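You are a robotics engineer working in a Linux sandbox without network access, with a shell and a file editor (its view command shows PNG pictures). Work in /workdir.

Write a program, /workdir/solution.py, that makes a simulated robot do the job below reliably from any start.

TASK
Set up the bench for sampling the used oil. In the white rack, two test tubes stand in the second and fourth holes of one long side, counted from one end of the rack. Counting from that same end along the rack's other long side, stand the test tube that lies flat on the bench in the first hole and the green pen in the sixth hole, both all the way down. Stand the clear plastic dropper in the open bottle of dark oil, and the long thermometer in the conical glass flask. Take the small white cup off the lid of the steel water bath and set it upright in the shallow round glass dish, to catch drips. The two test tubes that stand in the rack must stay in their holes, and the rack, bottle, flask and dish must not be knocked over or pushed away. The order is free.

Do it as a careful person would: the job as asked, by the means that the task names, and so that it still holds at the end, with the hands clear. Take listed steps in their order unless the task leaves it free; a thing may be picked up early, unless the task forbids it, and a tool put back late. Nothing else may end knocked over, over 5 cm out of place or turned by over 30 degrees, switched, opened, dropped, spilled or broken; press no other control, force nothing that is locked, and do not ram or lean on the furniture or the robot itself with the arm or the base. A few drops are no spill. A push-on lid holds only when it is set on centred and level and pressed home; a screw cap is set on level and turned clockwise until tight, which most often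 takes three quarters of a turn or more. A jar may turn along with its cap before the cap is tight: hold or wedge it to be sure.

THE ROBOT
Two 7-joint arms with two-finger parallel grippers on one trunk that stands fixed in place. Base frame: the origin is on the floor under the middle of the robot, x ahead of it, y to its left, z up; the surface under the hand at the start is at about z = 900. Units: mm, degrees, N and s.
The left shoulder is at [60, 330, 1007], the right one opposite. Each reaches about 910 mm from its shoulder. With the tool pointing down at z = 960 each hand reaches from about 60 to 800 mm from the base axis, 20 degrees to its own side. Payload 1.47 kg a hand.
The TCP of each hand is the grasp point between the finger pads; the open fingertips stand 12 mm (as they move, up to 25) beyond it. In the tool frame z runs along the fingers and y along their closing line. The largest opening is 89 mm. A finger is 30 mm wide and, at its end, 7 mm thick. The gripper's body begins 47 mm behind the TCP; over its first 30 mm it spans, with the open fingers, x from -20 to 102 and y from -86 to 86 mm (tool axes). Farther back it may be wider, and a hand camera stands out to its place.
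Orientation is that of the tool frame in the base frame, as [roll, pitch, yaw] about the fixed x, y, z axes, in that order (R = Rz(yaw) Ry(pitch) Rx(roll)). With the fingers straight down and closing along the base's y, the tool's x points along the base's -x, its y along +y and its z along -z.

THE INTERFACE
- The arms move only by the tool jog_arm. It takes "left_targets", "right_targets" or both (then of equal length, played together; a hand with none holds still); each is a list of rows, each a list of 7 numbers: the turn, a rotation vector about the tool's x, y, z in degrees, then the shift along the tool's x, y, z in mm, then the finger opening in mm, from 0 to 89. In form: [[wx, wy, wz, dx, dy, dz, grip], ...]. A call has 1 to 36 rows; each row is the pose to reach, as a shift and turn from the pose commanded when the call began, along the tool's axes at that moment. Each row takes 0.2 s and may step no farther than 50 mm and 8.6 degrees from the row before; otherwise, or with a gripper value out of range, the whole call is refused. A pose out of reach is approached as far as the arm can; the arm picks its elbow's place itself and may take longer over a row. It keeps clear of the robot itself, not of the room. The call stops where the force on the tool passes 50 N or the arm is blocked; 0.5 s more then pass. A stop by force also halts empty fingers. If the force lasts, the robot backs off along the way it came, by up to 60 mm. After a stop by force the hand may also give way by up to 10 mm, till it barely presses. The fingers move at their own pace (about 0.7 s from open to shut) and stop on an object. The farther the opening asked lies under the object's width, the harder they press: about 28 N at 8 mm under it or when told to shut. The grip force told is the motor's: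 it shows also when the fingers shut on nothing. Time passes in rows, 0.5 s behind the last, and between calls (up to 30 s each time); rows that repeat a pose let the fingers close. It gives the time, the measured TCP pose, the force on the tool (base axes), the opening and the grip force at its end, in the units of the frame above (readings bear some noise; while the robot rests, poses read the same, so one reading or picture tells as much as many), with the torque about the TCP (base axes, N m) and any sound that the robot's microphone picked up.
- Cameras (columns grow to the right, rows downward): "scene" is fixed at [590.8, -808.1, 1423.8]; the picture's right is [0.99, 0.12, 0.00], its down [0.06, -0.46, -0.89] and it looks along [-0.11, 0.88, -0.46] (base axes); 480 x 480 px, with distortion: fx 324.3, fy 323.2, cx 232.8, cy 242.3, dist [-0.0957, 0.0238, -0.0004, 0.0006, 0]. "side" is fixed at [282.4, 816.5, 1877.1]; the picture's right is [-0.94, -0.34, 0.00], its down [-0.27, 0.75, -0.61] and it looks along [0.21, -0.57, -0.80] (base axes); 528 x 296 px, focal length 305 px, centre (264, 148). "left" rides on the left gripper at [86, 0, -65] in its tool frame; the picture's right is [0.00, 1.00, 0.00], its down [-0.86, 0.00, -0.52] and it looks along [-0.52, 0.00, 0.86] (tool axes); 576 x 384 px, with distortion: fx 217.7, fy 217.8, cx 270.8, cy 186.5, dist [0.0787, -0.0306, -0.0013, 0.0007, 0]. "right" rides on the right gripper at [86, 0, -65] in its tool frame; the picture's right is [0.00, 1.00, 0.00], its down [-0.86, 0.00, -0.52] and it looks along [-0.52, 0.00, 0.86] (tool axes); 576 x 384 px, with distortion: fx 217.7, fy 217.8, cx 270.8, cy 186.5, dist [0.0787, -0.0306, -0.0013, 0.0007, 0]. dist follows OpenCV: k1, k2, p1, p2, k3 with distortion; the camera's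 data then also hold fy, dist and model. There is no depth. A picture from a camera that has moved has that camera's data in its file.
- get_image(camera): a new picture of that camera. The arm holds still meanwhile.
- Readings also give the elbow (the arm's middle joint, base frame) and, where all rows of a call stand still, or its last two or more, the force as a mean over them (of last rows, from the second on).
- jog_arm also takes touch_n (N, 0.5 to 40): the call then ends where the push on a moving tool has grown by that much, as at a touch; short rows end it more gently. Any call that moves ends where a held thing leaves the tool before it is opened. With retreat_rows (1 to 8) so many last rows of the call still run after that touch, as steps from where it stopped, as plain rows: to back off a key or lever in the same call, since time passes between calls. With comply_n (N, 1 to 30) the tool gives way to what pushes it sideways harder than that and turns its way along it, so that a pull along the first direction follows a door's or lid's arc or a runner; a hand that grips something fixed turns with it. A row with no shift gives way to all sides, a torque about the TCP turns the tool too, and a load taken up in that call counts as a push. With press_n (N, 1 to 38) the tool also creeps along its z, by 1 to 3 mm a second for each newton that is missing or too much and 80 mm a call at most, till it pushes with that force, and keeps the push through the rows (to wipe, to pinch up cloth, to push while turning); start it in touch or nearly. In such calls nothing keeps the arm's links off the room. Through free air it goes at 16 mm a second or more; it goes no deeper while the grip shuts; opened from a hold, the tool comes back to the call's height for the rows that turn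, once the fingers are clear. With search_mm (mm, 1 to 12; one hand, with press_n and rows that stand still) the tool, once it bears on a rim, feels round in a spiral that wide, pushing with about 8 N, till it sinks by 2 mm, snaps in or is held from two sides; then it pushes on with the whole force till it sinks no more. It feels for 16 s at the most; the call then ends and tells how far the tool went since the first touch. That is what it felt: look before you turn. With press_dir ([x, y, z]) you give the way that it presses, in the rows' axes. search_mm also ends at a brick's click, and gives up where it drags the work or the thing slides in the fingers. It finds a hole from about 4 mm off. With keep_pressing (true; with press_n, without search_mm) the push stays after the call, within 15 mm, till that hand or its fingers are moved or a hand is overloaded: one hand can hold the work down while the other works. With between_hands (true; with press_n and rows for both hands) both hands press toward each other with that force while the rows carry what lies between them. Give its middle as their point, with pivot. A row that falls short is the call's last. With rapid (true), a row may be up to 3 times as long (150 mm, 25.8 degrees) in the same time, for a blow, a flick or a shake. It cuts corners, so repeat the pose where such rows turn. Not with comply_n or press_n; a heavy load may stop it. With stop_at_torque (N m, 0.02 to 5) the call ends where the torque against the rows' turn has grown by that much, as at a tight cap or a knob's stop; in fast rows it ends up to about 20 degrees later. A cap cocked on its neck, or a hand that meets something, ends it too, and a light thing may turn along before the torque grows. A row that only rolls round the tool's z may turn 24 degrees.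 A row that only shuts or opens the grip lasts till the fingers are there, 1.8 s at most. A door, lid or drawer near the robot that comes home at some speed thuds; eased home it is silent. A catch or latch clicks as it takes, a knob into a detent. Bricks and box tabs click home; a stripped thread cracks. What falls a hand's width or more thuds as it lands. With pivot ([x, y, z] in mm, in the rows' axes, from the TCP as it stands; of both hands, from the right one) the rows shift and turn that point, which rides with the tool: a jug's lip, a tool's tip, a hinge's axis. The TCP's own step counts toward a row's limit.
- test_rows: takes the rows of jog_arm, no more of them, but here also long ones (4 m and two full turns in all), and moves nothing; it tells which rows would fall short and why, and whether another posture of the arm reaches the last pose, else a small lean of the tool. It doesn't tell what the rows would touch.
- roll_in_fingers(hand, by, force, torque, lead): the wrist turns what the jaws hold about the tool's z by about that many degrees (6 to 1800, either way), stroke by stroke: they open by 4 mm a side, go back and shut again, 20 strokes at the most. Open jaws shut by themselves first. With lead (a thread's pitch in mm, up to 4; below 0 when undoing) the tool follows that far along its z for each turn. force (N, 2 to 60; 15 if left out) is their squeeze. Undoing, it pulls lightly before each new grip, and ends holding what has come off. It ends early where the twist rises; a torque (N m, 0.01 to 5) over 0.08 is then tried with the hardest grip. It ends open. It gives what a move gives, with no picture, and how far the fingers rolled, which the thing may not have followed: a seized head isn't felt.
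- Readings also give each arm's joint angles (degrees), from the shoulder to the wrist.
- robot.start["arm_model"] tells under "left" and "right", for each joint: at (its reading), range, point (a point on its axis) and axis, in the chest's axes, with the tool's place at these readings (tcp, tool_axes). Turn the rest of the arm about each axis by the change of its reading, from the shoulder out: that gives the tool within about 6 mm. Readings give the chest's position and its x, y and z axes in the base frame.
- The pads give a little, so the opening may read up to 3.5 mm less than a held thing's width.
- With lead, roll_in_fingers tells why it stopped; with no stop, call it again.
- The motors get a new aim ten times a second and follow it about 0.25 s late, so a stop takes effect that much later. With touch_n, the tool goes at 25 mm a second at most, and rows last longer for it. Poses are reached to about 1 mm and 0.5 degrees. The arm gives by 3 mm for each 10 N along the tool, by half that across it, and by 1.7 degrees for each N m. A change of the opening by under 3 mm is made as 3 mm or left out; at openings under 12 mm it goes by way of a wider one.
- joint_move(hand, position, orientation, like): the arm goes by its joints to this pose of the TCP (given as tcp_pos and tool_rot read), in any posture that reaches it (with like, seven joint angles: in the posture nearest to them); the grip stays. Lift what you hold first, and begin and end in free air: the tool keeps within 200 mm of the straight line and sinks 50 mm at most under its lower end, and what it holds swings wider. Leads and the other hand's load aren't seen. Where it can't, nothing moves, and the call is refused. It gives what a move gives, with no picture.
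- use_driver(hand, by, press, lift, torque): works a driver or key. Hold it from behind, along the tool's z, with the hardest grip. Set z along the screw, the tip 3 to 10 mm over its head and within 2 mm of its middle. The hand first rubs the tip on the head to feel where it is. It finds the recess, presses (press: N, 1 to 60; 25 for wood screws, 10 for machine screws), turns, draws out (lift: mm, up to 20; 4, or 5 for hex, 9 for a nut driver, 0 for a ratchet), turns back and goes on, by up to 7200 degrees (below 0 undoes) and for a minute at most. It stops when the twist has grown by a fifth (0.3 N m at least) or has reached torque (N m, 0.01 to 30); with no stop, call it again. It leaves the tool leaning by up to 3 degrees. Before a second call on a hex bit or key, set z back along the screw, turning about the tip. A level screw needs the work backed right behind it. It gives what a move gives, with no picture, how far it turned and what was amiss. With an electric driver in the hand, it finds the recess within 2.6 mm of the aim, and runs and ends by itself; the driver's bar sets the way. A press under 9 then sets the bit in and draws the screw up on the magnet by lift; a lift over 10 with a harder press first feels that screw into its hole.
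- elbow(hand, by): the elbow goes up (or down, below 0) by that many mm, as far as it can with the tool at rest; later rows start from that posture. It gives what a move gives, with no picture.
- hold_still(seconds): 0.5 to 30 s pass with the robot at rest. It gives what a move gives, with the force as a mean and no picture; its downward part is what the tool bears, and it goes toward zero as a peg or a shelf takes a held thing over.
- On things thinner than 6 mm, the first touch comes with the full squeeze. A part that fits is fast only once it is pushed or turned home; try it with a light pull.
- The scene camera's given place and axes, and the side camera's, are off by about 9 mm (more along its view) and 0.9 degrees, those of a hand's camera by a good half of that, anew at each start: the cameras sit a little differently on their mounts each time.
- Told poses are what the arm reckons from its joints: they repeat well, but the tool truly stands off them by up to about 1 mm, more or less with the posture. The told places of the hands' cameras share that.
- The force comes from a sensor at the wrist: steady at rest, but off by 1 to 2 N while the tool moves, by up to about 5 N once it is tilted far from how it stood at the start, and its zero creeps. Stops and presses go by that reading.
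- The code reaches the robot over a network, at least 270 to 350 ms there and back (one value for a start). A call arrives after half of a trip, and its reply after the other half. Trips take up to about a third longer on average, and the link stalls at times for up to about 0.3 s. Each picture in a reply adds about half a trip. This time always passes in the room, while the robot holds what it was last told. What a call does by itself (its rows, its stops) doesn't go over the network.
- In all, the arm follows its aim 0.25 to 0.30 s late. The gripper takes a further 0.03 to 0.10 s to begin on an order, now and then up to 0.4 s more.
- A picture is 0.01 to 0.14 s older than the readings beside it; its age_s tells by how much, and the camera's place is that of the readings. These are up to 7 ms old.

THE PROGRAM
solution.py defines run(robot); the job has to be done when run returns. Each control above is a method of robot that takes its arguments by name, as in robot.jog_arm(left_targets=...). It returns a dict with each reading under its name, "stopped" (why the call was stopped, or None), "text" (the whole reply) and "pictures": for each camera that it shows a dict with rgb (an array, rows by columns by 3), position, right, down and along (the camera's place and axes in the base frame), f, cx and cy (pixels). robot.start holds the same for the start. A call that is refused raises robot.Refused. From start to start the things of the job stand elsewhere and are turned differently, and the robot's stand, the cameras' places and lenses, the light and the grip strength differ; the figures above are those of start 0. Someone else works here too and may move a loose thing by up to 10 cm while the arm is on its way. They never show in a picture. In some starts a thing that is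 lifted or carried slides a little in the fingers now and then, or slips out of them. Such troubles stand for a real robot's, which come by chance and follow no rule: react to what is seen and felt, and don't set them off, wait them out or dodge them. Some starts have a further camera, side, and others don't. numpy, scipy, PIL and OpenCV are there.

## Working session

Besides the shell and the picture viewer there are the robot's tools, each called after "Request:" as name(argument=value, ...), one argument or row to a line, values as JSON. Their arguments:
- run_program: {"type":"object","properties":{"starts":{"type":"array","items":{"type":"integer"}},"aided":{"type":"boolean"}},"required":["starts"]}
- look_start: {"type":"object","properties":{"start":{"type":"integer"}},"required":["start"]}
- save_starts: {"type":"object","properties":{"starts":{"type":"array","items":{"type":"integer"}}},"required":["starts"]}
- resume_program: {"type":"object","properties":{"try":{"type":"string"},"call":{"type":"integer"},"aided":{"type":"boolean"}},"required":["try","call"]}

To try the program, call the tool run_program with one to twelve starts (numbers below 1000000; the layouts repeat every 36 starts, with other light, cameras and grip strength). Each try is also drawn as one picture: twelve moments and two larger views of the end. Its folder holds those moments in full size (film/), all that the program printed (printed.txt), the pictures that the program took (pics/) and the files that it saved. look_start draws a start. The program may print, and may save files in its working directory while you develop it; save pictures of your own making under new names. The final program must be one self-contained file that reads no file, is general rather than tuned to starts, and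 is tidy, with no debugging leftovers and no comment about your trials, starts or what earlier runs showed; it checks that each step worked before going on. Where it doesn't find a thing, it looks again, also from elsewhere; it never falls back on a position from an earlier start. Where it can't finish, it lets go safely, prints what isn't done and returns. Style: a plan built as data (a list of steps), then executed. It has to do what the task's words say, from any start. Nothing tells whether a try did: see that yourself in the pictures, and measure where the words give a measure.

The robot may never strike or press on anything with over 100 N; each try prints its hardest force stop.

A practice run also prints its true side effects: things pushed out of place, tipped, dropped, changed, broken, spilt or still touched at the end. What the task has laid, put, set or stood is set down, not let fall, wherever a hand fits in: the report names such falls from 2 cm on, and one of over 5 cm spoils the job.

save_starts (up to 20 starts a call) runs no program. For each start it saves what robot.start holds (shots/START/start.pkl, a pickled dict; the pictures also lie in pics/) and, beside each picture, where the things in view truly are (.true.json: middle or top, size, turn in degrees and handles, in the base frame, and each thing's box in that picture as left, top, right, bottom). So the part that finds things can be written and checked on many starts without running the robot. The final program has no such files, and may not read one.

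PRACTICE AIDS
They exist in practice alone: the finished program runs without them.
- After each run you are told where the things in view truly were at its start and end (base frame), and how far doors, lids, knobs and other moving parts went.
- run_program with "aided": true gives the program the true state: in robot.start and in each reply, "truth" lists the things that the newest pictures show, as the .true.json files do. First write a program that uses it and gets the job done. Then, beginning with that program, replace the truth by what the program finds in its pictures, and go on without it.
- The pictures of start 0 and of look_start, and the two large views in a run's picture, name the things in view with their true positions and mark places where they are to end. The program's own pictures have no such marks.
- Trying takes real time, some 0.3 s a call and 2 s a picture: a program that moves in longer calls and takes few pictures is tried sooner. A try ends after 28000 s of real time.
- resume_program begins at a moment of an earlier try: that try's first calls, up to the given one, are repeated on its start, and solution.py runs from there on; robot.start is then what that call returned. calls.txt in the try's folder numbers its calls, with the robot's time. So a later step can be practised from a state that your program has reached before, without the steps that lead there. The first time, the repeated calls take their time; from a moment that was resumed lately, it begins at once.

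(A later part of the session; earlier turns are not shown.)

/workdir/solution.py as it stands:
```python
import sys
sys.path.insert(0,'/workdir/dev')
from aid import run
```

```bash
cd /workdir && cp dev/stub.txt solution.py && cat parts/p5_things.py parts/p6_ways.py
```

```text
# ---------------------------------------------------------------- the furniture and the things

# The fixed furniture, in the frame of the bench (x away from its front edge, y to the left), which is found at each start.
BENCH_EDGE = 319.0
BATH = ((455, 297, 900), (920, 720, 1187))
FURNITURE_BOXES = {
    'bench': [((BENCH_EDGE - 9, -760, 780), (1300, 1600, 900))],
    'bath': [BATH],
    'centrifuge': [((575, -690, 900), (900, -395, 1082))],
    'others': [((690, 330, 1187), (890, 510, 1370)),
               ((900, -800, 1430), (1300, 1600, 1520)), ((1100, -800, 900), (1300, 1600, 1450)),
               ((310, 770, 900), (570, 945, 1005)), ((630, 775, 900), (900, 960, 1700)),
               ((310, 1080, 900), (1200, 1600, 1700))],
}
FURNITURE_RODS = (
    ((547, 653, 1187), (547, 652, 1214), 5), ((547, 652, 1214), (547, 641, 1223), 5), ((547, 641, 1223), (547, 502, 1223), 5),
    ((547, 502, 1223), (547, 498, 1187), 6),
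    ((556, 752, 1288), (600, 754, 1288), 16), ((604, 754, 1280), (608, 754, 1560), 17),
    ((604, 760, 1275), (625, 830, 1160), 22), ((603, 758, 1102), (680, 840, 1110), 12),
    ((608, 754, 1410), (600, 1200, 1480), 25),
    ((705, 453, 1307), (655, 361, 1302), 14), ((655, 361, 1302), (700, 340, 1187), 16),
    ((740, 330, 1310), (860, 190, 1050), 25), ((860, 190, 1050), (960, 100, 1050), 25),
    ((960, 100, 1050), (1060, 20, 1250), 25),
)
LID_Z = 1187.0


def on_lid(point):
    return point[2] > LID_Z - 20


def furniture(bench):
    """The furniture's solids by name, for the bench's frame."""
    solids = {name: [Box(bench, *box) for box in boxes] for name, boxes in FURNITURE_BOXES.items()}
    solids['others'] += [Capsule(*apply(bench, [a, b]), radius) for a, b, radius in FURNITURE_RODS]
    return solids


@dataclass(frozen=True)
class RodKind:
    length: float
    radius: float       # where it is gripped
    height: float       # of its axis, as it lies
    grips: tuple        # places to grip, measured from the end that goes down; the best first
    pitches: tuple      # how far the hand may lean toward the upper end as it grips
    back: float         # how far the hand draws back after letting go


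RODS = {
    'test tube': RodKind(150.0, 8.0, 8.2, (122, 110), (0, 15, 30, -12, 45, 58), 45.0),
    'pen': RodKind(142.0, 6.0, 5.0, (114, 104), (0, 12, 25, -10, 45, 58), 45.0),
    'dropper': RodKind(155.0, 6.5, 6.5, (137,), (0, 12, 25, -10, 45), 55.0),
    'thermometer': RodKind(300.0, 5.5, 5.4, (195, 175, 220, 255), (0, 12, -10, 24), 100.0),
}


@dataclass(frozen=True)
class VesselKind:
    rim_z: float
    rim_radius: float
    floor_z: float
    outline: tuple      # (radius, top) of the columns that hold it


VESSELS = {
    'bottle': VesselKind(1033.0, 15.0, 903.5, ((32, 1010), (19, 1033))),
    'flask': VesselKind(1045.0, 17.0, 903.5, ((43, 940), (34, 975), (24, 1005), (19, 1045))),
    'dish': VesselKind(914.0, 43.5, 904.5, ((44, 914),)),
}
CUP_HEIGHT, CUP_RADIUS = 21.0, 15.0
TUBE_TOP = 1054.0
RACK_FLOOR = 904.0

GOAL_HOLE = {'test tube': 1, 'pen': 6}
MOUTH_STEP = {'rack': 6.0, 'bottle': 9.0, 'flask': 9.0}  # about the play that a rod has in each mouth
SEARCH_ORDER = ('pen', 'thermometer', 'dropper', 'test tube')  # the plainest first


@dataclass
class Rod:
    """A rod's place: the end that goes down, and the direction from there to the other end."""
    foot: np.ndarray
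    axis: np.ndarray

    def at(self, distance):
        return self.foot + np.multiply.outer(distance, self.axis)

    def moved(self, frame):
        return Rod(apply(frame, self.foot), frame[:3, :3] @ self.axis)

    def reversed(self, length):
        return Rod(self.at(length), -self.axis)

    def turned(self, grip, degrees):
        """A held rod, turned about the fingers' closing line where it is gripped."""
        axis = turn([0, 1, 0], degrees) @ self.axis
        return Rod(self.at(grip) - grip * axis, axis)


def rod_spheres(name, rod):
    return beads(rod.foot, rod.at(RODS[name].length), RODS[name].radius + 3, spacing=1.5)


@dataclass
class Rack:
    """The rack's frame at the level of its holes, and which of them hold the standing tubes."""
    frame: np.ndarray
    side: int

    def hole(self, number, with_tubes):
        return apply(self.frame, [30.0 * (number - 3.5), 16.0 * self.side * (1 if with_tubes else -1), 0])


def middle_of(name, place):
    if name in RODS:
        return place.at(RODS[name].length / 2)
    return place.frame[:3, 3] if name == 'rack' else place


class Bench:
    """What is known of the bench and of where the things on it are."""

    def __init__(self, frame):
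        self.reframe(frame)
        self.places = {}            # where each thing is
        self.stood = {}             # what has been put into what
        self.lost = {}              # about where a thing that is missing was last
        self.found_again = set()    # things that a second search found where they were thought to be
        self.unseen = [self.tall_things()]

    def reframe(self, frame):
        self.frame, self.furniture = frame, furniture(frame)

    def local(self, points):
        return apply(np.linalg.inv(self.frame), points)

    def tall_things(self):
        """The room that standing things may take up while their places are not known."""
        return Box(self.frame, (BENCH_EDGE + 90, -480, 880), (1000, 300, TUBE_TOP))

    def mouth(self, name, into):
        """The middle of the opening that a thing goes into, and the level of the floor under it."""
        if into == 'rack':
            return self.places['rack'].hole(GOAL_HOLE[name], False), RACK_FLOOR
        return np.r_[self.places[into][:2], VESSELS[into].rim_z], VESSELS[into].floor_z

    def solids(self, without=()):
        named = dict(self.furniture, unseen=self.unseen)
        for name, place in self.places.items():
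            if name in RODS:
                named[name] = [Capsule(place.foot, place.at(RODS[name].length), RODS[name].radius + 1)]
            elif name in VESSELS:
                named[name] = [Column(place, radius, top) for radius, top in VESSELS[name].outline]
            elif name == 'cup':
                named[name] = [Capsule(place - 10 * UP, place - 9 * UP, CUP_RADIUS + 2)]
            else:
                half = np.array([*RACK_SIZE, 0]) / 2
                named[name] = [Box(place.frame, -half - 74 * UP, half + 2 * UP)]
                named['standing tubes'] = [Column(place.hole(k, True), 13.0, TUBE_TOP) for k in (2, 4)]
        for name, into in self.stood.items():
            if name in RODS and into in self.places:
                mouth, floor = self.mouth(name, into)
                top = floor + RODS[name].length
                named[name] = [Column(mouth, {'rack': 14.0, 'bottle': 22.0, 'flask': 80.0}[into], top + 2)]
        return [solid for name, solids in named.items() if name not in without for solid in solids]

    def screens(self, names):
        """What a camera cannot see through: the apparatus, and those of the named things that have been found."""
        things = self.solids([n for n in (*self.furniture, *self.places, *self.stood, 'unseen', 'standing tubes') if n not in names])
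        return self.furniture['bath'] + self.furniture['centrifuge'] + things

    def screens_for(self, name):
        """What may hide a thing or be taken for it; for a rod, that includes the edge of the bench."""
        edge = [Box(self.frame, (-900, -1500, 890), (BENCH_EDGE + 1, 1500, 912))] if name in RODS else []
        return edge + self.screens([n for n in ('rack', 'bottle', 'dish', 'pen', 'thermometer', 'dropper') if n != name])
# ---------------------------------------------------------------- ways for the hand: (cost, corners, details)

TIP = fingertip(20.0)
FINGER_HALF_WIDTH = 15.0
TIP_ROOM = 0.8
RIM_ROOM = 3.0  # fingers that open inside a mouth would take the vessel along
HOVER = 165.0
CARRY_Z = 1082.0  # the lowest part of a carried thing stays above this, over all that stands on the bench


def clear_ways(ways, solids, opening, least, ample=25.0, load=None):
    """The ways on which the hand keeps clear of the solids, with a tight pass added to their cost."""
    spheres = hand_spheres(opening) if load is None else np.concatenate([hand_spheres(opening), load])
    kept = []
    for cost, corners, *rest in ways:
        if gap(placed(np.array(corners), spheres), solids).min() > least:
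            room = gap(placed(np.array(along(corners, 12.0)), spheres), solids).min()
            if room > least:
                kept.append((cost + 0.8 * max(ample - room, 0.0), corners, *rest))
    return kept


@dataclass(frozen=True)
class Grasp:
    """How a lying rod is taken: where, leaning how far toward its upper end and to its side, and the camera's side."""
    grip: float
    pitch: float = 0.0
    camera_at_foot: bool = False
    roll: float = 0.0

    def opening(self, name):
        return 2 * RODS[name].radius + (12.0 if self.roll else 20.0)

    def tool(self, rod, opening):
        """The pose at which the fingers, at this opening, stand astride the rod just clear of the bench."""
        flat = unit(rod.axis * [1, 1, 0])
        c, s = np.cos(np.radians(self.pitch)), np.sin(np.radians(self.pitch))
        z, x = -c * UP - s * flat, c * flat - s * UP
        rotation = turn(flat, self.roll) @ tool_axes(-x if self.camera_at_foot else x, z)
        down = turn(flat, self.roll) @ -UP
        tips = rod.at(self.grip)
        lowest = tips[2] - abs(rotation[2, 0]) * FINGER_HALF_WIDTH - abs(rotation[2, 1]) * (opening / 2 + 6)
        return pose(rotation, tips + down * (BENCH_Z + TIP_ROOM - lowest) / down[2] - TIP * rotation[:, 2])

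    def held(self, name, rod):
        """The rod in the tool frame, once gripped."""
        return rod.moved(np.linalg.inv(self.tool(rod, 2 * RODS[name].radius + 4)))


def lying(name, middle, direction):
    kind, axis = RODS[name], heading(float(direction))
    return Rod(np.r_[middle[:2], BENCH_Z + kind.height] - axis * kind.length / 2, axis)


def standing_grasps(name):
    """Grasps from which a rod can be stood up, with their costs, the cheapest first."""
    kind = RODS[name]
    grasps = [(2.0 * k + abs(pitch) / 4 + (pitch < 0) * 3, Grasp(grip, pitch, pitch > 35))
              for k, grip in enumerate(kind.grips) for pitch in kind.pitches]
    if name == 'thermometer':
        grasps += [(6.0 + k, Grasp(grip, 0, True)) for k, grip in enumerate(kind.grips[2:])]
    return sorted(grasps, key=lambda g: g[0])


def shifting_grasps(name):
    """Grasps that serve to lay a rod down elsewhere."""
    kind = RODS[name]
    parts = (0.85, 0.72, 0.5, 0.35, 0.95) if name == 'dropper' else (0.5, 0.3, 0.7, 0.16, 0.84, 0.07, 0.93)
    pitches = (0, 18, -18, 40, -40, 58, -58)
    rolls = {'test tube': (0, 10, -10), 'pen': (0, 6, -6), 'dropper': (0, 7, -7), 'thermometer': (0, 6, -6)}[name]
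    grasps = [(3.0 * k ** 0.5 + abs(pitch) / 4 + abs(roll), Grasp(part * kind.length, pitch, side, roll))
              for k, part in enumerate(parts) for pitch in pitches for roll in rolls for side in (False, True)]
    return sorted(grasps, key=lambda g: g[0])


def release_opening(name):
    return 2 * RODS[name].radius + (30.0 if name == 'thermometer' else 11.0)


def grasp_ways(bench, hand, name, rod, grasp):
    """Ways down to a lying rod."""
    opening = grasp.opening(name)
    tool = grasp.tool(rod, opening)
    solids = bench.solids((name, 'bench'))
    if (gap(placed(tool[None], BODY_SPHERES), bench.furniture['bench']) < 8
            or gap(placed(tool[None], hand_spheres(opening)), solids) < 3):
        return []
    inward = unit((SHOULDER[hand] - tool[:3, 3]) * [1, 1, 0])
    low = shifted(tool, 30 * UP)
    ways = [(cost, [shifted(tool, rise * UP + pull * inward), low, tool], grasp)
            for cost, rise, pull in ((0, HOVER, 0), (2, HOVER, 45), (3, HOVER - 45, 0), (5, HOVER - 45, 60), (8, HOVER, 110))]
    load = rod_spheres(name, grasp.held(name, rod))
    ways = [way for way in ways if gap(placed(np.array(along(way[1][:2])), load), solids).min() > 0]
    return clear_ways(ways, solids, opening, 3.0, 15.0)


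def free_spots(bench, name):
    """Places to lay a rod down, well on the bench and clear of all else, with their costs, the cheapest first."""
    kind, solids = RODS[name], bench.solids((name, 'bench'))
    now, yaw = bench.places.get(name), bearing(bench.frame[:3, 0])
    spots = [lying(name, apply(bench.frame, [x, y, 0]), yaw + direction)
             for x, y, direction in product(range(360, 661, 50), range(-420, 421, 60), range(0, 360, 30))]
    lines = np.array([spot.at(np.linspace(0, kind.length, 9)) for spot in spots])
    room = gap(np.concatenate([lines, np.full(lines.shape[:2] + (1,), kind.radius)], 2), solids)
    inland = bench.local(lines)[..., 0].min(1) - BENCH_EDGE
    cost = 0.1 * np.maximum(70 - room, 0) + 0.15 * np.maximum(90 - inland, 0)
    if now is not None:
        cost += np.linalg.norm(lines[:, 4] - now.at(kind.length / 2), axis=1) / 70
    return [(cost[i], spots[i]) for i in np.argsort(cost) if room[i] > 22 and inland[i] > 35]


def upright(held, azimuth, lean=0.0):
    """The tool's rotation that stands a held rod up, the fingers toward the azimuth, and the rod's direction."""
    ahead = heading(float(azimuth))
    axis = UP * np.cos(np.radians(lean)) - ahead * np.sin(np.radians(lean))
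    ahead = unit(ahead - axis * (ahead @ axis))
    fingers = unit(UP - held.axis * held.axis[2])
    return tool_axes(axis, ahead) @ tool_axes(held.axis, fingers).T, axis


def insertion(bench, name, into, held, azimuth, lean):
    """The tool's poses above the mouth, as far down as rod and rim allow, and drawn back.

    Also gives how far the rod is left to fall; below zero, how much lower the fingers could go."""
    mouth, floor = bench.mouth(name, into)
    rotation, axis = upright(held, azimuth, lean)
    above, down = (pose(rotation, mouth + axis * (z - mouth[2]) / axis[2] - rotation @ held.foot)
                   for z in (CARRY_Z, floor))
    corners = apply(down, [[x, 0, TIP] for x in (-FINGER_HALF_WIDTH, FINGER_HALF_WIDTH)])
    fall = mouth[2] + RIM_ROOM - corners[:, 2].min()
    down = shifted(down, max(fall, 0.0) * axis)
    away = unit(heading(float(azimuth)) * [1, 1, 0] + UP * min(rotation[2, 2], 0.0))
    return above, down, shifted(down, -RODS[name].back * away), fall


def insertion_ways(bench, hand, name, into, held):
    mouth = bench.mouth(name, into)[0]
    straight = bearing(mouth - SHOULDER[hand])
    ways = []
    for lean in (0.0, 10.0) if into == 'flask' else (0.0,):
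        for off in (*range(-108, -40, 12), *range(-42, 43, 6), *range(48, 109, 12)):
            above, down, back, fall = insertion(bench, name, into, held, straight + off, lean)
            if fall < 12:
                corners = [above, down, back, shifted(back, 60 * UP)]
                ways.append((abs(off) / 25 + lean / 2 + max(fall, 0.0) / 2, corners, (straight + off, lean)))
    load, solids = rod_spheres(name, held), bench.solids((name,))
    ways = [way for way in ways if gap(placed(way[1][1][None], BODY_SPHERES), solids) > 4
            and gap(placed(way[1][0][None], load), solids) > 10]
    return clear_ways(ways, bench.solids((name, into)), release_opening(name), 1.0, 20.0)


CUP_OPENING = 44.0


@dataclass(frozen=True)
class CupGrasp:
    """How the cup is taken: how far the fingers lean, and whether just the pads' lower corners take its lip."""
    tilt: float
    by_corner: bool = False

    def held(self):
        """The middle of the cup's rim, in the tool frame."""
        return np.array([-10.0, 0.0, TIP - 3.0] if self.by_corner else [0.0, 0.0, TIP - 10.0])

    def tool(self, rim, azimuth, height=0.0):
        """The pose with the pads at the cup's rim or that high above it, the fingers leaning toward the azimuth."""
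        c, s, ahead = np.cos(np.radians(self.tilt)), np.sin(np.radians(self.tilt)), heading(float(azimuth))
        rotation = tool_axes(c * ahead + s * UP, s * ahead - c * UP)
        return pose(rotation, rim + height * (UP - 0.4 * ahead * self.by_corner) - rotation @ self.held())


# The grasps by the corners serve where no other does: behind the lid's handle, or at the end of the reach.
CUP_GRASPS = ([CupGrasp(tilt) for tilt in (0, 15, 30, -15, 45, -30, 58)],
              [CupGrasp(tilt, True) for tilt in (20, 30, 38, 45, 52, 58, 62, 64, 66, 67, 68)])


def cup_ways(bench, rim, grasp):
    """Ways down to the cup's place."""
    ways, floor = [], ('bath',) if on_lid(rim) else ('bench', 'dish')
    for azimuth in range(0, 360, 3 if grasp.by_corner else 15):
        down, lifted = grasp.tool(rim, azimuth), grasp.tool(rim, azimuth, 48.0)
        away = shifted(lifted, max(CARRY_Z - rim[2] - 20, 20) * UP - 30 * down[:3, 2])
        ways.append((abs(grasp.tilt) / 8 + 1.5 * max(grasp.tilt - 60, 0), [away, lifted, down], azimuth))
    ground = bench.furniture[floor[0]]
    ways = [way for way in ways if gap(placed(way[1][2][None], hand_spheres(CUP_OPENING)), ground) > 0]
    least = -2.5 if grasp.tilt > 60 and on_lid(rim) else 1.5 if grasp.by_corner else 3.0
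    return clear_ways(ways, bench.solids(('cup', *floor)), CUP_OPENING, least, 15.0)


def view_pose(mount, target, distance, azimuth, lean, aside=0.0):
    """The tool's pose for a look at the target toward the azimuth, leaning that far from straight down.

    The target shows a little above the picture's middle, and so many degrees to the side of it."""
    sight = heading(float(azimuth)) * np.sin(np.radians(lean)) - UP * np.cos(np.radians(lean))
    right = heading(azimuth - 90.0)
    axes = np.stack([right, np.cross(sight, right), sight], 1) @ turn([1, 0, 0], -6.0) @ turn([0, 1, 0], aside)
    return pose(axes, target - distance * sight) @ np.linalg.inv(mount.matrix())


def view_ways(bench, mount, hand, target, distance, opening=89.0, load=None, unlike=(), without=(), least_lean=0):
    """Poses for a look at the target, as steep and as near as may be, and not from where the eyes in unlike were."""
    solids = bench.solids()
    screens = bench.solids(without)
    straight = bearing(target - SHOULDER[hand])
    ways = []
    for farther, lean, off, aside in product((0, 50, 120), (0, 15, 30, 45, 58), range(-150, 181, 30),
                                             (0,) if load is None else (-22, 22)):
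        tool = view_pose(mount, target, distance + farther, straight + off, lean, aside)
        eye = apply(tool, mount.matrix()[:3, 3])
        cost = farther / 9 + ((lean - least_lean) / 12) ** 2 + abs(off) / 45 + max(least_lean - lean, 0)
        cost += sum(max(0.0, 28 - 0.2 * np.linalg.norm(eye - other)) for other in unlike)
        ways.append((cost, [tool], eye))
    spheres = hand_spheres(opening) if load is None else np.concatenate([hand_spheres(opening), load])
    room = gap(placed(np.array([way[1][0] for way in ways]), spheres), solids)
    lines = np.linspace(target, [way[2] for way in ways], 14)[2:].swapaxes(0, 1)
    hidden = gap(np.concatenate([lines, np.full(lines.shape[:2] + (1,), 8.0)], 2), screens) < 0
    return [(cost + 0.4 * max(45 - r, 0), *rest) for (cost, *rest), r, h in zip(ways, room, hidden) if r > 22 and not h]


def survey_points(bench):
    """Points all over the free bench, at the level of what lies there and at that of the rims."""
    points = apply(bench.frame, list(product(range(335, 990, 45), range(-540, 640, 45), (905, 1041))))
    room = gap(np.c_[points, np.zeros(len(points))][:, None], bench.screens(()))
    reach = np.min([np.linalg.norm(points - shoulder, axis=1) for shoulder in SHOULDER.values()], 0)
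    behind = (bench.local(points)[:, :2] > [900, 300]).all(1)
    return points[(room > 25) & (reach < 950) & ~behind]


def coverage(view, points, screens):
    return view.worth(points, 3.0) * view.sees(points) * ~view.screened(points, screens)


def survey_ways(bench, view, points):
    """Poses from which a hand's camera, like that of this view, could look over the bench, with what each covers."""
    yaw, solids, screens = bearing(bench.frame[:3, 0]), bench.solids(), bench.screens(())
    tools = np.array([view_pose(view.mount, apply(bench.frame, [x, y, BENCH_Z]), distance, yaw + azimuth, lean)
                      for x, y in product(range(380, 981, 150), range(-380, 521, 150))
                      for distance, lean in ((330, 0), (390, 0), (360, 25), (440, 25), (500, 45))
                      for azimuth in range(0, 360, 45)])
    wrists = tools[:, :3, 3] - 250 * tools[:, :3, 2]
    usable = (np.linalg.norm(wrists - SHOULDER[view.hand], axis=1) < 700) & (gap(placed(tools, hand_spheres(89.0)), solids) > 35)
    imagined = copy(view)
    ways = []
    for imagined.tool in tools[usable]:
        ways.append((imagined.tool, coverage(imagined, points, screens)))
    return ways
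```

Request:
run_program(
  starts=[461,462,463,464,465,466,467,450],
  aided=true,
)

```text
start 461: the program ran to its end; ended at 589 s after 312 calls; force stops 0; side effects: none; picture: runs/018_start461/film.png
truly, at the start (base frame, mm): pen middle [667.0, -222.0, 905.0], turned 42.0 degrees; rk top [757.0, -102.0, 904.0], turned -84.0 degrees; dropper middle [645.0, 48.0, 907.0], turned 93.0 degrees; used engine oil bottle middle [527.0, -239.0, 966.0], turned 146.0 degrees; lab thermometer middle [403.0, -148.0, 905.0], turned -104.0 degrees; conical flask middle [885.0, -103.0, 972.0], turned -94.0 degrees; test tube middle [501.0, 115.0, 908.0], turned -42.0 degrees; rk top [740.0, 48.0, 904.0], turned -84.0 degrees; small white cup middle [619.0, 685.0, 1198.0], turned -90.0 degrees; petri dish middle [432.0, 433.0, 907.0], turned -115.0 degrees; test tube middle [771.0, 25.0, 979.0], turned 150.0 degrees; test tube middle [778.0, -35.0, 979.0], turned 150.0 degrees; warming bath return hose middle [723.0, 380.0, 1283.0]; steel bath lid middle [615.0, 510.0, 1207.0], turned -90.0 degrees
truly, at the end (base frame, mm): pen middle [749.0, -97.0, 975.0], turned -32.0 degrees; rk top [757.0, -102.0, 904.0], turned -84.0 degrees; dropper middle [524.0, -238.0, 981.0], turned -45.0 degrees; used engine oil bottle middle [527.0, -239.0, 966.0], turned 146.0 degrees; lab thermometer middle [896.0, -102.0, 1054.0], turned 12.0 degrees; conical flask middle [885.0, -103.0, 972.0], turned -94.0 degrees; test tube middle [734.0, 47.0, 979.0], turned -164.0 degrees; rk top [740.0, 48.0, 904.0], turned -84.0 degrees; small white cup middle [427.0, 431.0, 915.0], turned 144.0 degrees; petri dish middle [432.0, 433.0, 907.0], turned -115.0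 degrees; test tube middle [771.0, 25.0, 979.0], turned 150.0 degrees; test tube middle [778.0, -35.0, 979.0], turned 150.0 degrees
truly, parts that move: warming bath switch turns from -10 (shut) to 10 (open) degrees: 10 at the start, 10 to 10 on the way, 10 at the end; rotameter valve turns from 0 (shut) to 270 (open) degrees: 0 at the start, 0 to 0 on the way, 0 at the end; air pump knob turns from 0 (shut) to 270 (open) degrees: 0 at the start, 0 to 0 on the way, 0 at the end; warming bath temperature knob turns from 0 (shut) to 270 (open) degrees: 98 at the start, 98 to 98 on the way, 98 at the end; centrifuge speed knob turns from 0 (shut) to 270 (open) degrees: 0 at the start, 0 to 0 on the way, 0 at the end; centrifuge lid turns from 0 (shut) to 100 (open) degrees: -0 at the start, -0 to -0 on the way, -0 at the end; centrifuge power button slides from 0 (shut) to 2 (open) mm: -0 at the start, -0 to -0 on the way, -0 at the end; warming bath socket flap turns from 0 (shut) to 115 (open) degrees: 28.3 at the start, 28.3 to 28.3 on the way, 28.3 at the end
real 1155 in calls 879

start 462: the program ran to its end; ended at 582 s after 311 calls; force stops 0; side effects: none; picture: runs/018_start462/film.png
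truly, at the start (base frame, mm): pen middle [628.0, -18.0, 905.0], turned 142.0 degrees; rk top [858.0, -158.0, 904.0], turned -53.0 degrees; dropper middle [553.0, -308.0, 907.0], turned 133.0 degrees; used engine oil bottle middle [813.0, -263.0, 966.0], turned -92.0 degrees; lab thermometer middle [508.0, -30.0, 905.0], turned -90.0 degrees; conical flask middle [850.0, -389.0, 972.0], turned 15.0 degrees; test tube middle [702.0, 80.0, 908.0], turned 0.0 degrees; rk top [768.0, -37.0, 904.0], turned -53.0 degrees; small white cup middle [669.0, 635.0, 1198.0], turned -90.0 degrees; petri dish middle [492.0, 354.0, 908.0], turned 87.0 degrees; test tube middle [807.0, -41.0, 979.0], turned -179.0 degrees; test tube middle [843.0, -90.0, 979.0], turned -179.0 degrees
truly, at the end (base frame, mm): pen middle [857.0, -163.0, 975.0], turned 117.0 degrees; rk top [858.0, -157.0, 904.0], turned -53.0 degrees; dropper middle [809.0, -265.0, 981.0], turned 42.0 degrees; used engine oil bottle middle [813.0, -263.0, 966.0], turned -92.0 degrees; lab thermometer middle [843.0, -381.0, 1054.0], turned 135.0 degrees; conical flask middle [850.0, -389.0, 972.0], turned 15.0 degrees; test tube middle [768.0, -33.0, 979.0], turned 35.0 degrees; rk top [768.0, -37.0, 904.0], turned -53.0 degrees; small white cup middle [491.0, 353.0, 916.0], turned -91.0 degrees; petri dish middle [492.0, 354.0, 908.0], turned 87.0 degrees; test tube middle [807.0, -41.0, 979.0], turned -179.0 degrees; test tube middle [843.0, -89.0, 979.0], turned -179.0 degrees
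truly, parts that move: rotameter valve turns from 0 (shut) to 270 (open) degrees: 0 at the start, 0 to 0 on the way, 0 at the end; air pump knob turns from 0 (shut) to 270 (open) degrees: 0 at the start, 0 to 0 on the way, 0 at the end; centrifuge speed knob turns from 0 (shut) to 270 (open) degrees: 0 at the start, 0 to 0 on the way, 0 at the end; centrifuge lid turns from 0 (shut) to 100 (open) degrees: -0 at the start, -0 to -0 on the way, -0 at the end; centrifuge power button slides from 0 (shut) to 2 (open) mm: -0 at the start, -0 to -0 on the way, -0 at the end; warming bath socket flap turns from 0 (shut) to 115 (open) degrees: 28.3 at the start, 28.3 to 28.3 on the way, 28.3 at the end; upper boss thumb screw turns from 0 (shut) to 180 (open) degrees: -0 at the start, -0 to -0 on the way, -0 at the end; warming bath switch turns from -10 (shut) to 10 (open) degrees: 10 at the start, 10 to 10 on the way, 10 at the end
real 1224 in calls 908

start 463: the program ran to its end; ended at 783 s after 438 calls; force stops 0; side effects: dropper on the floor; picture: runs/018_start463/film.png
truly, at the start (base frame, mm): pen middle [545.0, -190.0, 905.0], turned 85.0 degrees; rk top [705.0, -183.0, 904.0], turned -74.0 degrees; dropper middle [495.0, -301.0, 907.0], turned -78.0 degrees; used engine oil bottle middle [641.0, -279.0, 966.0], turned 129.0 degrees; lab thermometer middle [420.0, -133.0, 905.0], turned -90.0 degrees; conical flask middle [833.0, -146.0, 972.0], turned 125.0 degrees; test tube middle [505.0, -43.0, 908.0], turned 143.0 degrees; rk top [664.0, -38.0, 904.0], turned -74.0 degrees; small white cup middle [620.0, 635.0, 1198.0], turned -90.0 degrees; petri dish middle [485.0, 165.0, 907.0], turned 77.0 degrees; test tube middle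 [699.0, -56.0, 979.0], turned 160.0 degrees; test tube middle [716.0, -114.0, 979.0], turned 160.0 degrees
truly, at the end (base frame, mm): pen middle [705.0, -187.0, 975.0], turned 104.0 degrees; rk top [706.0, -183.0, 904.0], turned -74.0 degrees; used engine oil bottle middle [641.0, -279.0, 966.0], turned 129.0 degrees; lab thermometer middle [836.0, -136.0, 1053.0], turned 76.0 degrees; conical flask middle [833.0, -146.0, 972.0], turned 125.0 degrees; test tube middle [665.0, -36.0, 979.0], turned 56.0 degrees; rk top [664.0, -38.0, 904.0], turned -74.0 degrees; small white cup middle [484.0, 163.0, 915.0], turned -125.0 degrees; petri dish middle [485.0, 165.0, 907.0], turned 77.0 degrees; test tube middle [699.0, -56.0, 979.0], turned 160.0 degrees; test tube middle [716.0, -114.0, 979.0], turned 160.0 degrees
truly, parts that move: warming bath switch turns from -10 (shut) to 10 (open) degrees: 10 at the start, 10 to 10 on the way, 10 at the end; rotameter valve turns from 0 (shut) to 270 (open) degrees: 0 at the start, 0 to 0 on the way, 0 at the end; air pump knob turns from 0 (shut) to 270 (open) degrees: 0 at the start, 0 to 0 on the way, 0 at the end; centrifuge speed knob turns from 0 (shut) to 270 (open) degrees: 0 at the start, 0 to 0 on the way, 0 at the end; centrifuge lid turns from 0 (shut) to 100 (open) degrees: -0 at the start, -0 to -0 on the way, -0 at the end; centrifuge power button slides from 0 (shut) to 2 (open) mm: -0 at the start, -0 to -0 on the way, -0 at the end; warming bath socket flap turns from 0 (shut) to 115 (open) degrees: 28.3 at the start, 28.3 to 28.3 on the way, 28.3 at the end; warming bath temperature knob turns from 0 (shut) to 270 (open) degrees: 98 at the start, 98 to 98 on the way, 98 at the end
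271 v57 t483 SETBACK Missing the dropper is not to be seen
438 v87 t783 SETBACK Missing the dropper is not to be seen
Not done: the dropper in the bottle (the dropper is not to be seen).
real 1516 in calls 1164

start 464: the program ran to its end; ended at 896 s after 472 calls; force stops 0; side effects: weigh cup was dropped, not set down; picture: runs/018_start464/film.png
truly, at the start (base frame, mm): pen middle [371.0, -470.0, 905.0], turned 42.0 degrees; rk top [413.0, -655.0, 904.0], turned -130.0 degrees; dropper middle [190.0, -747.0, 907.0], turned 136.0 degrees; used engine oil bottle middle [243.0, -617.0, 966.0], turned 90.0 degrees; lab thermometer middle [155.0, -511.0, 905.0], turned 53.0 degrees; conical flask middle [279.0, -881.0, 972.0], turned -43.0 degrees; test tube middle [588.0, -411.0, 908.0], turned -44.0 degrees; rk top [509.0, -539.0, 904.0], turned -130.0 degrees; small white cup middle [887.0, -60.0, 1198.0], turned -135.0 degrees; petri dish middle [630.0, -67.0, 907.0], turned 171.0 degrees; test tube middle [514.0, -578.0, 979.0], turned 104.0 degrees; test tube middle [476.0, -625.0, 979.0], turned 104.0 degrees; test tube rack middle [473.0, -607.0, 937.0], turned -130.0 degrees; warming bath return hose middle [745.0, -348.0, 1283.0]
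truly, at the end (base frame, mm): pen middle [412.0, -649.0, 970.0], turned -78.0 degrees; rk top [413.0, -655.0, 904.0], turned -130.0 degrees; dropper middle [241.0, -616.0, 981.0], turned 3.0 degrees; used engine oil bottle middle [243.0, -617.0, 966.0], turned 90.0 degrees; lab thermometer middle [276.0, -892.0, 1053.0], turned -112.0 degrees; conical flask middle [279.0, -881.0, 972.0], turned -43.0 degrees; test tube middle [506.0, -534.0, 979.0], turned 117.0 degrees; rk top [509.0, -539.0, 904.0], turned -130.0 degrees; small white cup middle [88.0, -434.0, 11.0], turned 7.0 degrees; petri dish middle [630.0, -67.0, 907.0], turned 171.0 degrees; test tube middle [514.0, -578.0, 979.0], turned 104.0 degrees; test tube middle [476.0, -625.0, 979.0], turned 104.0 degrees
truly, parts that move: rotameter valve turns from 0 (shut) to 270 (open) degrees: 0 at the start, 0 to 0 on the way, 0 at the end; air pump knob turns from 0 (shut) to 270 (open) degrees: 0 at the start, 0 to 0 on the way, 0 at the end; centrifuge speed knob turns from 0 (shut) to 270 (open) degrees: 0 at the start, 0 to 0 on the way, 0 at the end; centrifuge lid turns from 0 (shut) to 100 (open) degrees: -0 at the start, -0 to -0 on the way, -0 at the end; centrifuge power button slides from 0 (shut) to 2 (open) mm: -0 at the start, -0 to -0 on the way, -0 at the end; warming bath socket flap turns from 0 (shut) to 115 (open) degrees: 28.3 at the start, 28.3 to 28.3 on the way, 28.3 at the end; spare socket flap turns from 0 (shut) to 115 (open) degrees: -0 at the start, -0 to -0 on the way, -0 at the end; warming bath switch turns from -10 (shut) to 10 (open) degrees: 10 at the start, 10 to 10 on the way, 10 at the end
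343 v69 t670 SETBACK Missing the cup is not to be seen
467 v92 t884 SETBACK Missing the cup is not to be seen
Not done: the cup in the dish (the cup is not to be seen).
real 2022 in calls 1624

start 465: the program ran to its end; ended at 610 s after 332 calls; force stops 0; side effects: none; picture: runs/018_start465/film.png
truly, at the start (base frame, mm): pen middle [604.0, -282.0, 905.0], turned 48.0 degrees; rk top [664.0, -131.0, 904.0], turned -145.0 degrees; dropper middle [469.0, -388.0, 907.0], turned -131.0 degrees; used engine oil bottle middle [709.0, -278.0, 966.0], turned 176.0 degrees; lab thermometer middle [470.0, -77.0, 905.0], turned -90.0 degrees; conical flask middle [909.0, -233.0, 972.0], turned 123.0 degrees; test tube middle [542.0, -5.0, 908.0], turned -61.0 degrees; rk top [788.0, -45.0, 904.0], turned -145.0 degrees; small white cup middle [670.0, 635.0, 1198.0], turned -90.0 degrees; petri dish middle [564.0, 185.0, 907.0], turned 144.0 degrees; test tube middle [782.0, -84.0, 979.0], turned 89.0 degrees; test tube middle [733.0, -118.0, 979.0], turned 89.0 degrees
truly, at the end (base frame, mm): pen middle [656.0, -129.0, 975.0], turned -3.0 degrees; rk top [664.0, -131.0, 904.0], turned -145.0 degrees; dropper middle [705.0, -279.0, 981.0], turned -3.0 degrees; used engine oil bottle middle [709.0, -278.0, 966.0], turned 176.0 degrees; lab thermometer middle [918.0, -239.0, 1054.0], turned -32.0 degrees; conical flask middle [909.0, -233.0, 972.0], turned 123.0 degrees; test tube middle [783.0, -43.0, 979.0], turned 154.0 degrees; rk top [788.0, -45.0, 904.0], turned -145.0 degrees; small white cup middle [562.0, 187.0, 915.0], turned -151.0 degrees; petri dish middle [564.0, 185.0, 907.0], turned 144.0 degrees; test tube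 middle [782.0, -84.0, 979.0], turned 89.0 degrees; test tube middle [733.0, -119.0, 979.0], turned 89.0 degrees
truly, parts that move: warming bath socket flap turns from 0 (shut) to 115 (open) degrees: 28.3 at the start, 28.3 to 28.3 on the way, 28.3 at the end; warming bath switch turns from -10 (shut) to 10 (open) degrees: 10 at the start, 10 to 10 on the way, 10 at the end; warming bath temperature knob turns from 0 (shut) to 270 (open) degrees: 98 at the start, 98 to 98 on the way, 98 at the end; rotameter valve turns from 0 (shut) to 270 (open) degrees: 0 at the start, 0 to 0 on the way, 0 at the end; air pump knob turns from 0 (shut) to 270 (open) degrees: 0 at the start, 0 to 0 on the way, 0 at the end; centrifuge speed knob turns from 0 (shut) to 270 (open) degrees: 0 at the start, 0 to 0 on the way, 0 at the end; centrifuge power button slides from 0 (shut) to 2 (open) mm: -0 at the start, -0 to -0 on the way, -0 at the end; centrifuge lid turns from 0 (shut) to 100 (open) degrees: -0 at the start, -0 to -0 on the way, -0 at the end
real 1211 in calls 956

start 466: the program ran to its end; ended at 603 s after 313 calls; force stops 0; side effects: none; picture: runs/018_start466/film.png
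truly, at the start (base frame, mm): pen middle [519.0, -49.0, 905.0], turned -164.0 degrees; rk top [647.0, 48.0, 904.0], turned -97.0 degrees; dropper middle [371.0, -101.0, 907.0], turned 5.0 degrees; used engine oil bottle middle [353.0, -174.0, 966.0], turned -35.0 degrees; lab thermometer middle [293.0, 141.0, 905.0], turned 81.0 degrees; conical flask middle [856.0, -57.0, 972.0], turned 175.0 degrees; test tube middle [535.0, 226.0, 908.0], turned -107.0 degrees; rk top [666.0, 198.0, 904.0], turned -97.0 degrees; small white cup middle [520.0, 835.0, 1198.0], turned -90.0 degrees; petri dish middle [388.0, 305.0, 907.0], turned -96.0 degrees; test tube middle [691.0, 168.0, 979.0], turned 137.0 degrees; test tube middle [683.0, 108.0, 979.0], turned 137.0 degrees; warming bath return hose middle [623.0, 530.0, 1283.0]
truly, at the end (base frame, mm): pen middle [639.0, 50.0, 975.0], turned -11.0 degrees; rk top [647.0, 48.0, 904.0], turned -97.0 degrees; dropper middle [353.0, -171.0, 981.0], turned -86.0 degrees; used engine oil bottle middle [353.0, -174.0, 966.0], turned -35.0 degrees; lab thermometer middle [846.0, -62.0, 1054.0], turned -155.0 degrees; conical flask middle [856.0, -57.0, 972.0], turned 175.0 degrees; test tube middle [661.0, 200.0, 979.0], turned 153.0 degrees; rk top [666.0, 198.0, 904.0], turned -97.0 degrees; small white cup middle [387.0, 303.0, 915.0], turned -75.0 degrees; petri dish middle [388.0, 305.0, 907.0], turned -96.0 degrees; test tube middle [691.0, 168.0, 979.0], turned 137.0 degrees; test tube middle [683.0, 108.0, 979.0], turned 137.0 degrees
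truly, parts that move: centrifuge lid turns from 0 (shut) to 100 (open) degrees: -0 at the start, -0 to -0 on the way, -0 at the end; centrifuge speed knob turns from 0 (shut) to 270 (open) degrees: 0 at the start, 0 to 0 on the way, 0 at the end; centrifuge power button slides from 0 (shut) to 2 (open) mm: -0 at the start, -0 to -0 on the way, -0 at the end; warming bath socket flap turns from 0 (shut) to 115 (open) degrees: 28.3 at the start, 28.3 to 28.3 on the way, 28.3 at the end; spare socket flap turns from 0 (shut) to 115 (open) degrees: -0 at the start, -0 to -0 on the way, -0 at the end; warming bath switch turns from -10 (shut) to 10 (open) degrees: 10 at the start, 10 to 10 on the way, 10 at the end; warming bath temperature knob turns from 0 (shut) to 270 (open) degrees: 98 at the start, 98 to 98 on the way, 98 at the end; rotameter valve turns from 0 (shut) to 270 (open) degrees: 0 at the start, 0 to 0 on the way, 0 at the end
real 1164 in calls 919

start 467: the program ran to its end; ended at 699 s after 355 calls; force stops 0; side effects: none; picture: runs/018_start467/film.png
truly, at the start (base frame, mm): pen middle [487.0, -332.0, 905.0], turned -39.0 degrees; rk top [581.0, -188.0, 904.0], turned -119.0 degrees; dropper middle [424.0, -60.0, 907.0], turned -106.0 degrees; used engine oil bottle middle [698.0, -313.0, 966.0], turned 159.0 degrees; lab thermometer middle [350.0, -340.0, 905.0], turned -109.0 degrees; conical flask middle [877.0, -139.0, 972.0], turned 65.0 degrees; test tube middle [456.0, 64.0, 908.0], turned 171.0 degrees; rk top [655.0, -57.0, 904.0], turned -119.0 degrees; small white cup middle [570.0, 635.0, 1198.0], turned -90.0 degrees; petri dish middle [352.0, 202.0, 907.0], turned -96.0 degrees; test tube middle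 [667.0, -94.0, 979.0], turned 115.0 degrees; test tube middle [638.0, -147.0, 979.0], turned 115.0 degrees
truly, at the end (base frame, mm): pen middle [576.0, -180.0, 974.0], turned -59.0 degrees; rk top [581.0, -188.0, 904.0], turned -120.0 degrees; dropper middle [693.0, -314.0, 981.0], turned 52.0 degrees; used engine oil bottle middle [698.0, -313.0, 966.0], turned 159.0 degrees; lab thermometer middle [866.0, -140.0, 1053.0], turned -173.0 degrees; conical flask middle [877.0, -139.0, 972.0], turned 65.0 degrees; test tube middle [651.0, -54.0, 979.0], turned 147.0 degrees; rk top [655.0, -57.0, 904.0], turned -120.0 degrees; small white cup middle [351.0, 202.0, 915.0], turned -93.0 degrees; petri dish middle [352.0, 202.0, 907.0], turned -96.0 degrees; test tube middle [667.0, -94.0, 979.0], turned 115.0 degrees; test tube middle [638.0, -147.0, 979.0], turned 115.0 degrees
truly, parts that move: warming bath switch turns from -10 (shut) to 10 (open) degrees: 10 at the start, 10 to 10 on the way, 10 at the end; warming bath socket flap turns from 0 (shut) to 115 (open) degrees: 28.3 at the start, 28.3 to 28.3 on the way, 28.3 at the end; rotameter valve turns from 0 (shut) to 270 (open) degrees: 0 at the start, 0 to 0 on the way, 0 at the end; air pump knob turns from 0 (shut) to 270 (open) degrees: 0 at the start, 0 to 0 on the way, 0 at the end; centrifuge speed knob turns from 0 (shut) to 270 (open) degrees: 0 at the start, 0 to 0 on the way, 0 at the end; centrifuge lid turns from 0 (shut) to 100 (open) degrees: -0 at the start, -0 to -0 on the way, -0 at the end; centrifuge power button slides from 0 (shut) to 2 (open) mm: -0 at the start, -0 to -0 on the way, -0 at the end; upper boss thumb screw turns from 0 (shut) to 180 (open) degrees: -0 at the start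, -0 to -0 on the way, -0 at the end
real 1320 in calls 1016

start 450: the program ran to its end; ended at 775 s after 379 calls; force stops 0; side effects: thermometer was dropped, not set down; picture: runs/018_start450/film.png
truly, at the start (base frame, mm): pen middle [535.0, -335.0, 905.0], turned 90.0 degrees; rk top [616.0, -156.0, 904.0], turned -133.0 degrees; dropper middle [456.0, -398.0, 907.0], turned -110.0 degrees; used engine oil bottle middle [591.0, -384.0, 966.0], turned -103.0 degrees; lab thermometer middle [490.0, 24.0, 905.0], turned -105.0 degrees; conical flask middle [859.0, -235.0, 972.0], turned -106.0 degrees; test tube middle [396.0, -5.0, 908.0], turned -107.0 degrees; rk top [719.0, -46.0, 904.0], turned -133.0 degrees; small white cup middle [619.0, 635.0, 1198.0], turned -90.0 degrees; petri dish middle [417.0, 321.0, 907.0], turned -105.0 degrees; test tube middle [722.0, -85.0, 979.0], turned 101.0 degrees; test tube middle [681.0, -129.0, 979.0], turned 101.0 degrees; warming bath return hose middle [723.0, 330.0, 1283.0]; steel bath lid middle [615.0, 460.0, 1207.0], turned -90.0 degrees
truly, at the end (base frame, mm): pen middle [607.0, -155.0, 975.0], turned -18.0 degrees; rk top [616.0, -156.0, 904.0], turned -133.0 degrees; dropper middle [588.0, -386.0, 981.0], turned 58.0 degrees; used engine oil bottle middle [591.0, -384.0, 966.0], turned -103.0 degrees; lab thermometer middle [1063.0, -176.0, 906.0], turned -5.0 degrees; conical flask middle [859.0, -235.0, 972.0], turned -106.0 degrees; test tube middle [714.0, -45.0, 979.0], turned 160.0 degrees; rk top [719.0, -46.0, 904.0], turned -133.0 degrees; small white cup middle [417.0, 321.0, 915.0], turned -76.0 degrees; petri dish middle [417.0, 321.0, 907.0],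 turned -105.0 degrees; test tube middle [722.0, -85.0, 979.0], turned 101.0 degrees; test tube middle [681.0, -129.0, 979.0], turned 101.0 degrees
truly, parts that move: warming bath switch turns from -10 (shut) to 10 (open) degrees: 10 at the start, 10 to 10 on the way, 10 at the end; warming bath temperature knob turns from 0 (shut) to 270 (open) degrees: 98 at the start, 98 to 98 on the way, 98 at the end; rotameter valve turns from 0 (shut) to 270 (open) degrees: 0 at the start, 0 to 0 on the way, 0 at the end; air pump knob turns from 0 (shut) to 270 (open) degrees: 0 at the start, 0 to 0 on the way, 0 at the end; centrifuge speed knob turns from 0 (shut) to 270 (open) degrees: 0 at the start, 0 to 0 on the way, 0 at the end; centrifuge power button slides from 0 (shut) to 2 (open) mm: -0 at the start, -0 to -0 on the way, -0 at the end; centrifuge lid turns from 0 (shut) to 100 (open) degrees: -0 at the start, -0 to -0 on the way, -0 at the end; warming bath socket flap turns from 0 (shut) to 115 (open) degrees: 28.3 at the start, 28.3 to 28.3 on the way, 28.3 at the end
348 v61 t656 SETBACK Setback there is no way to take the thermometer
362 v63 t693 SETBACK Setback there is no way to take the thermometer
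366 v65 t714 SETBACK Setback there is no way to take the thermometer
370 v67 t733 SETBACK Setback there is no way to take the thermometer
374 v69 t752 SETBACK Setback there is no way to take the thermometer
Not done: the thermometer in the flask (there is no way to take the thermometer).
real 1446 in calls 1113
```

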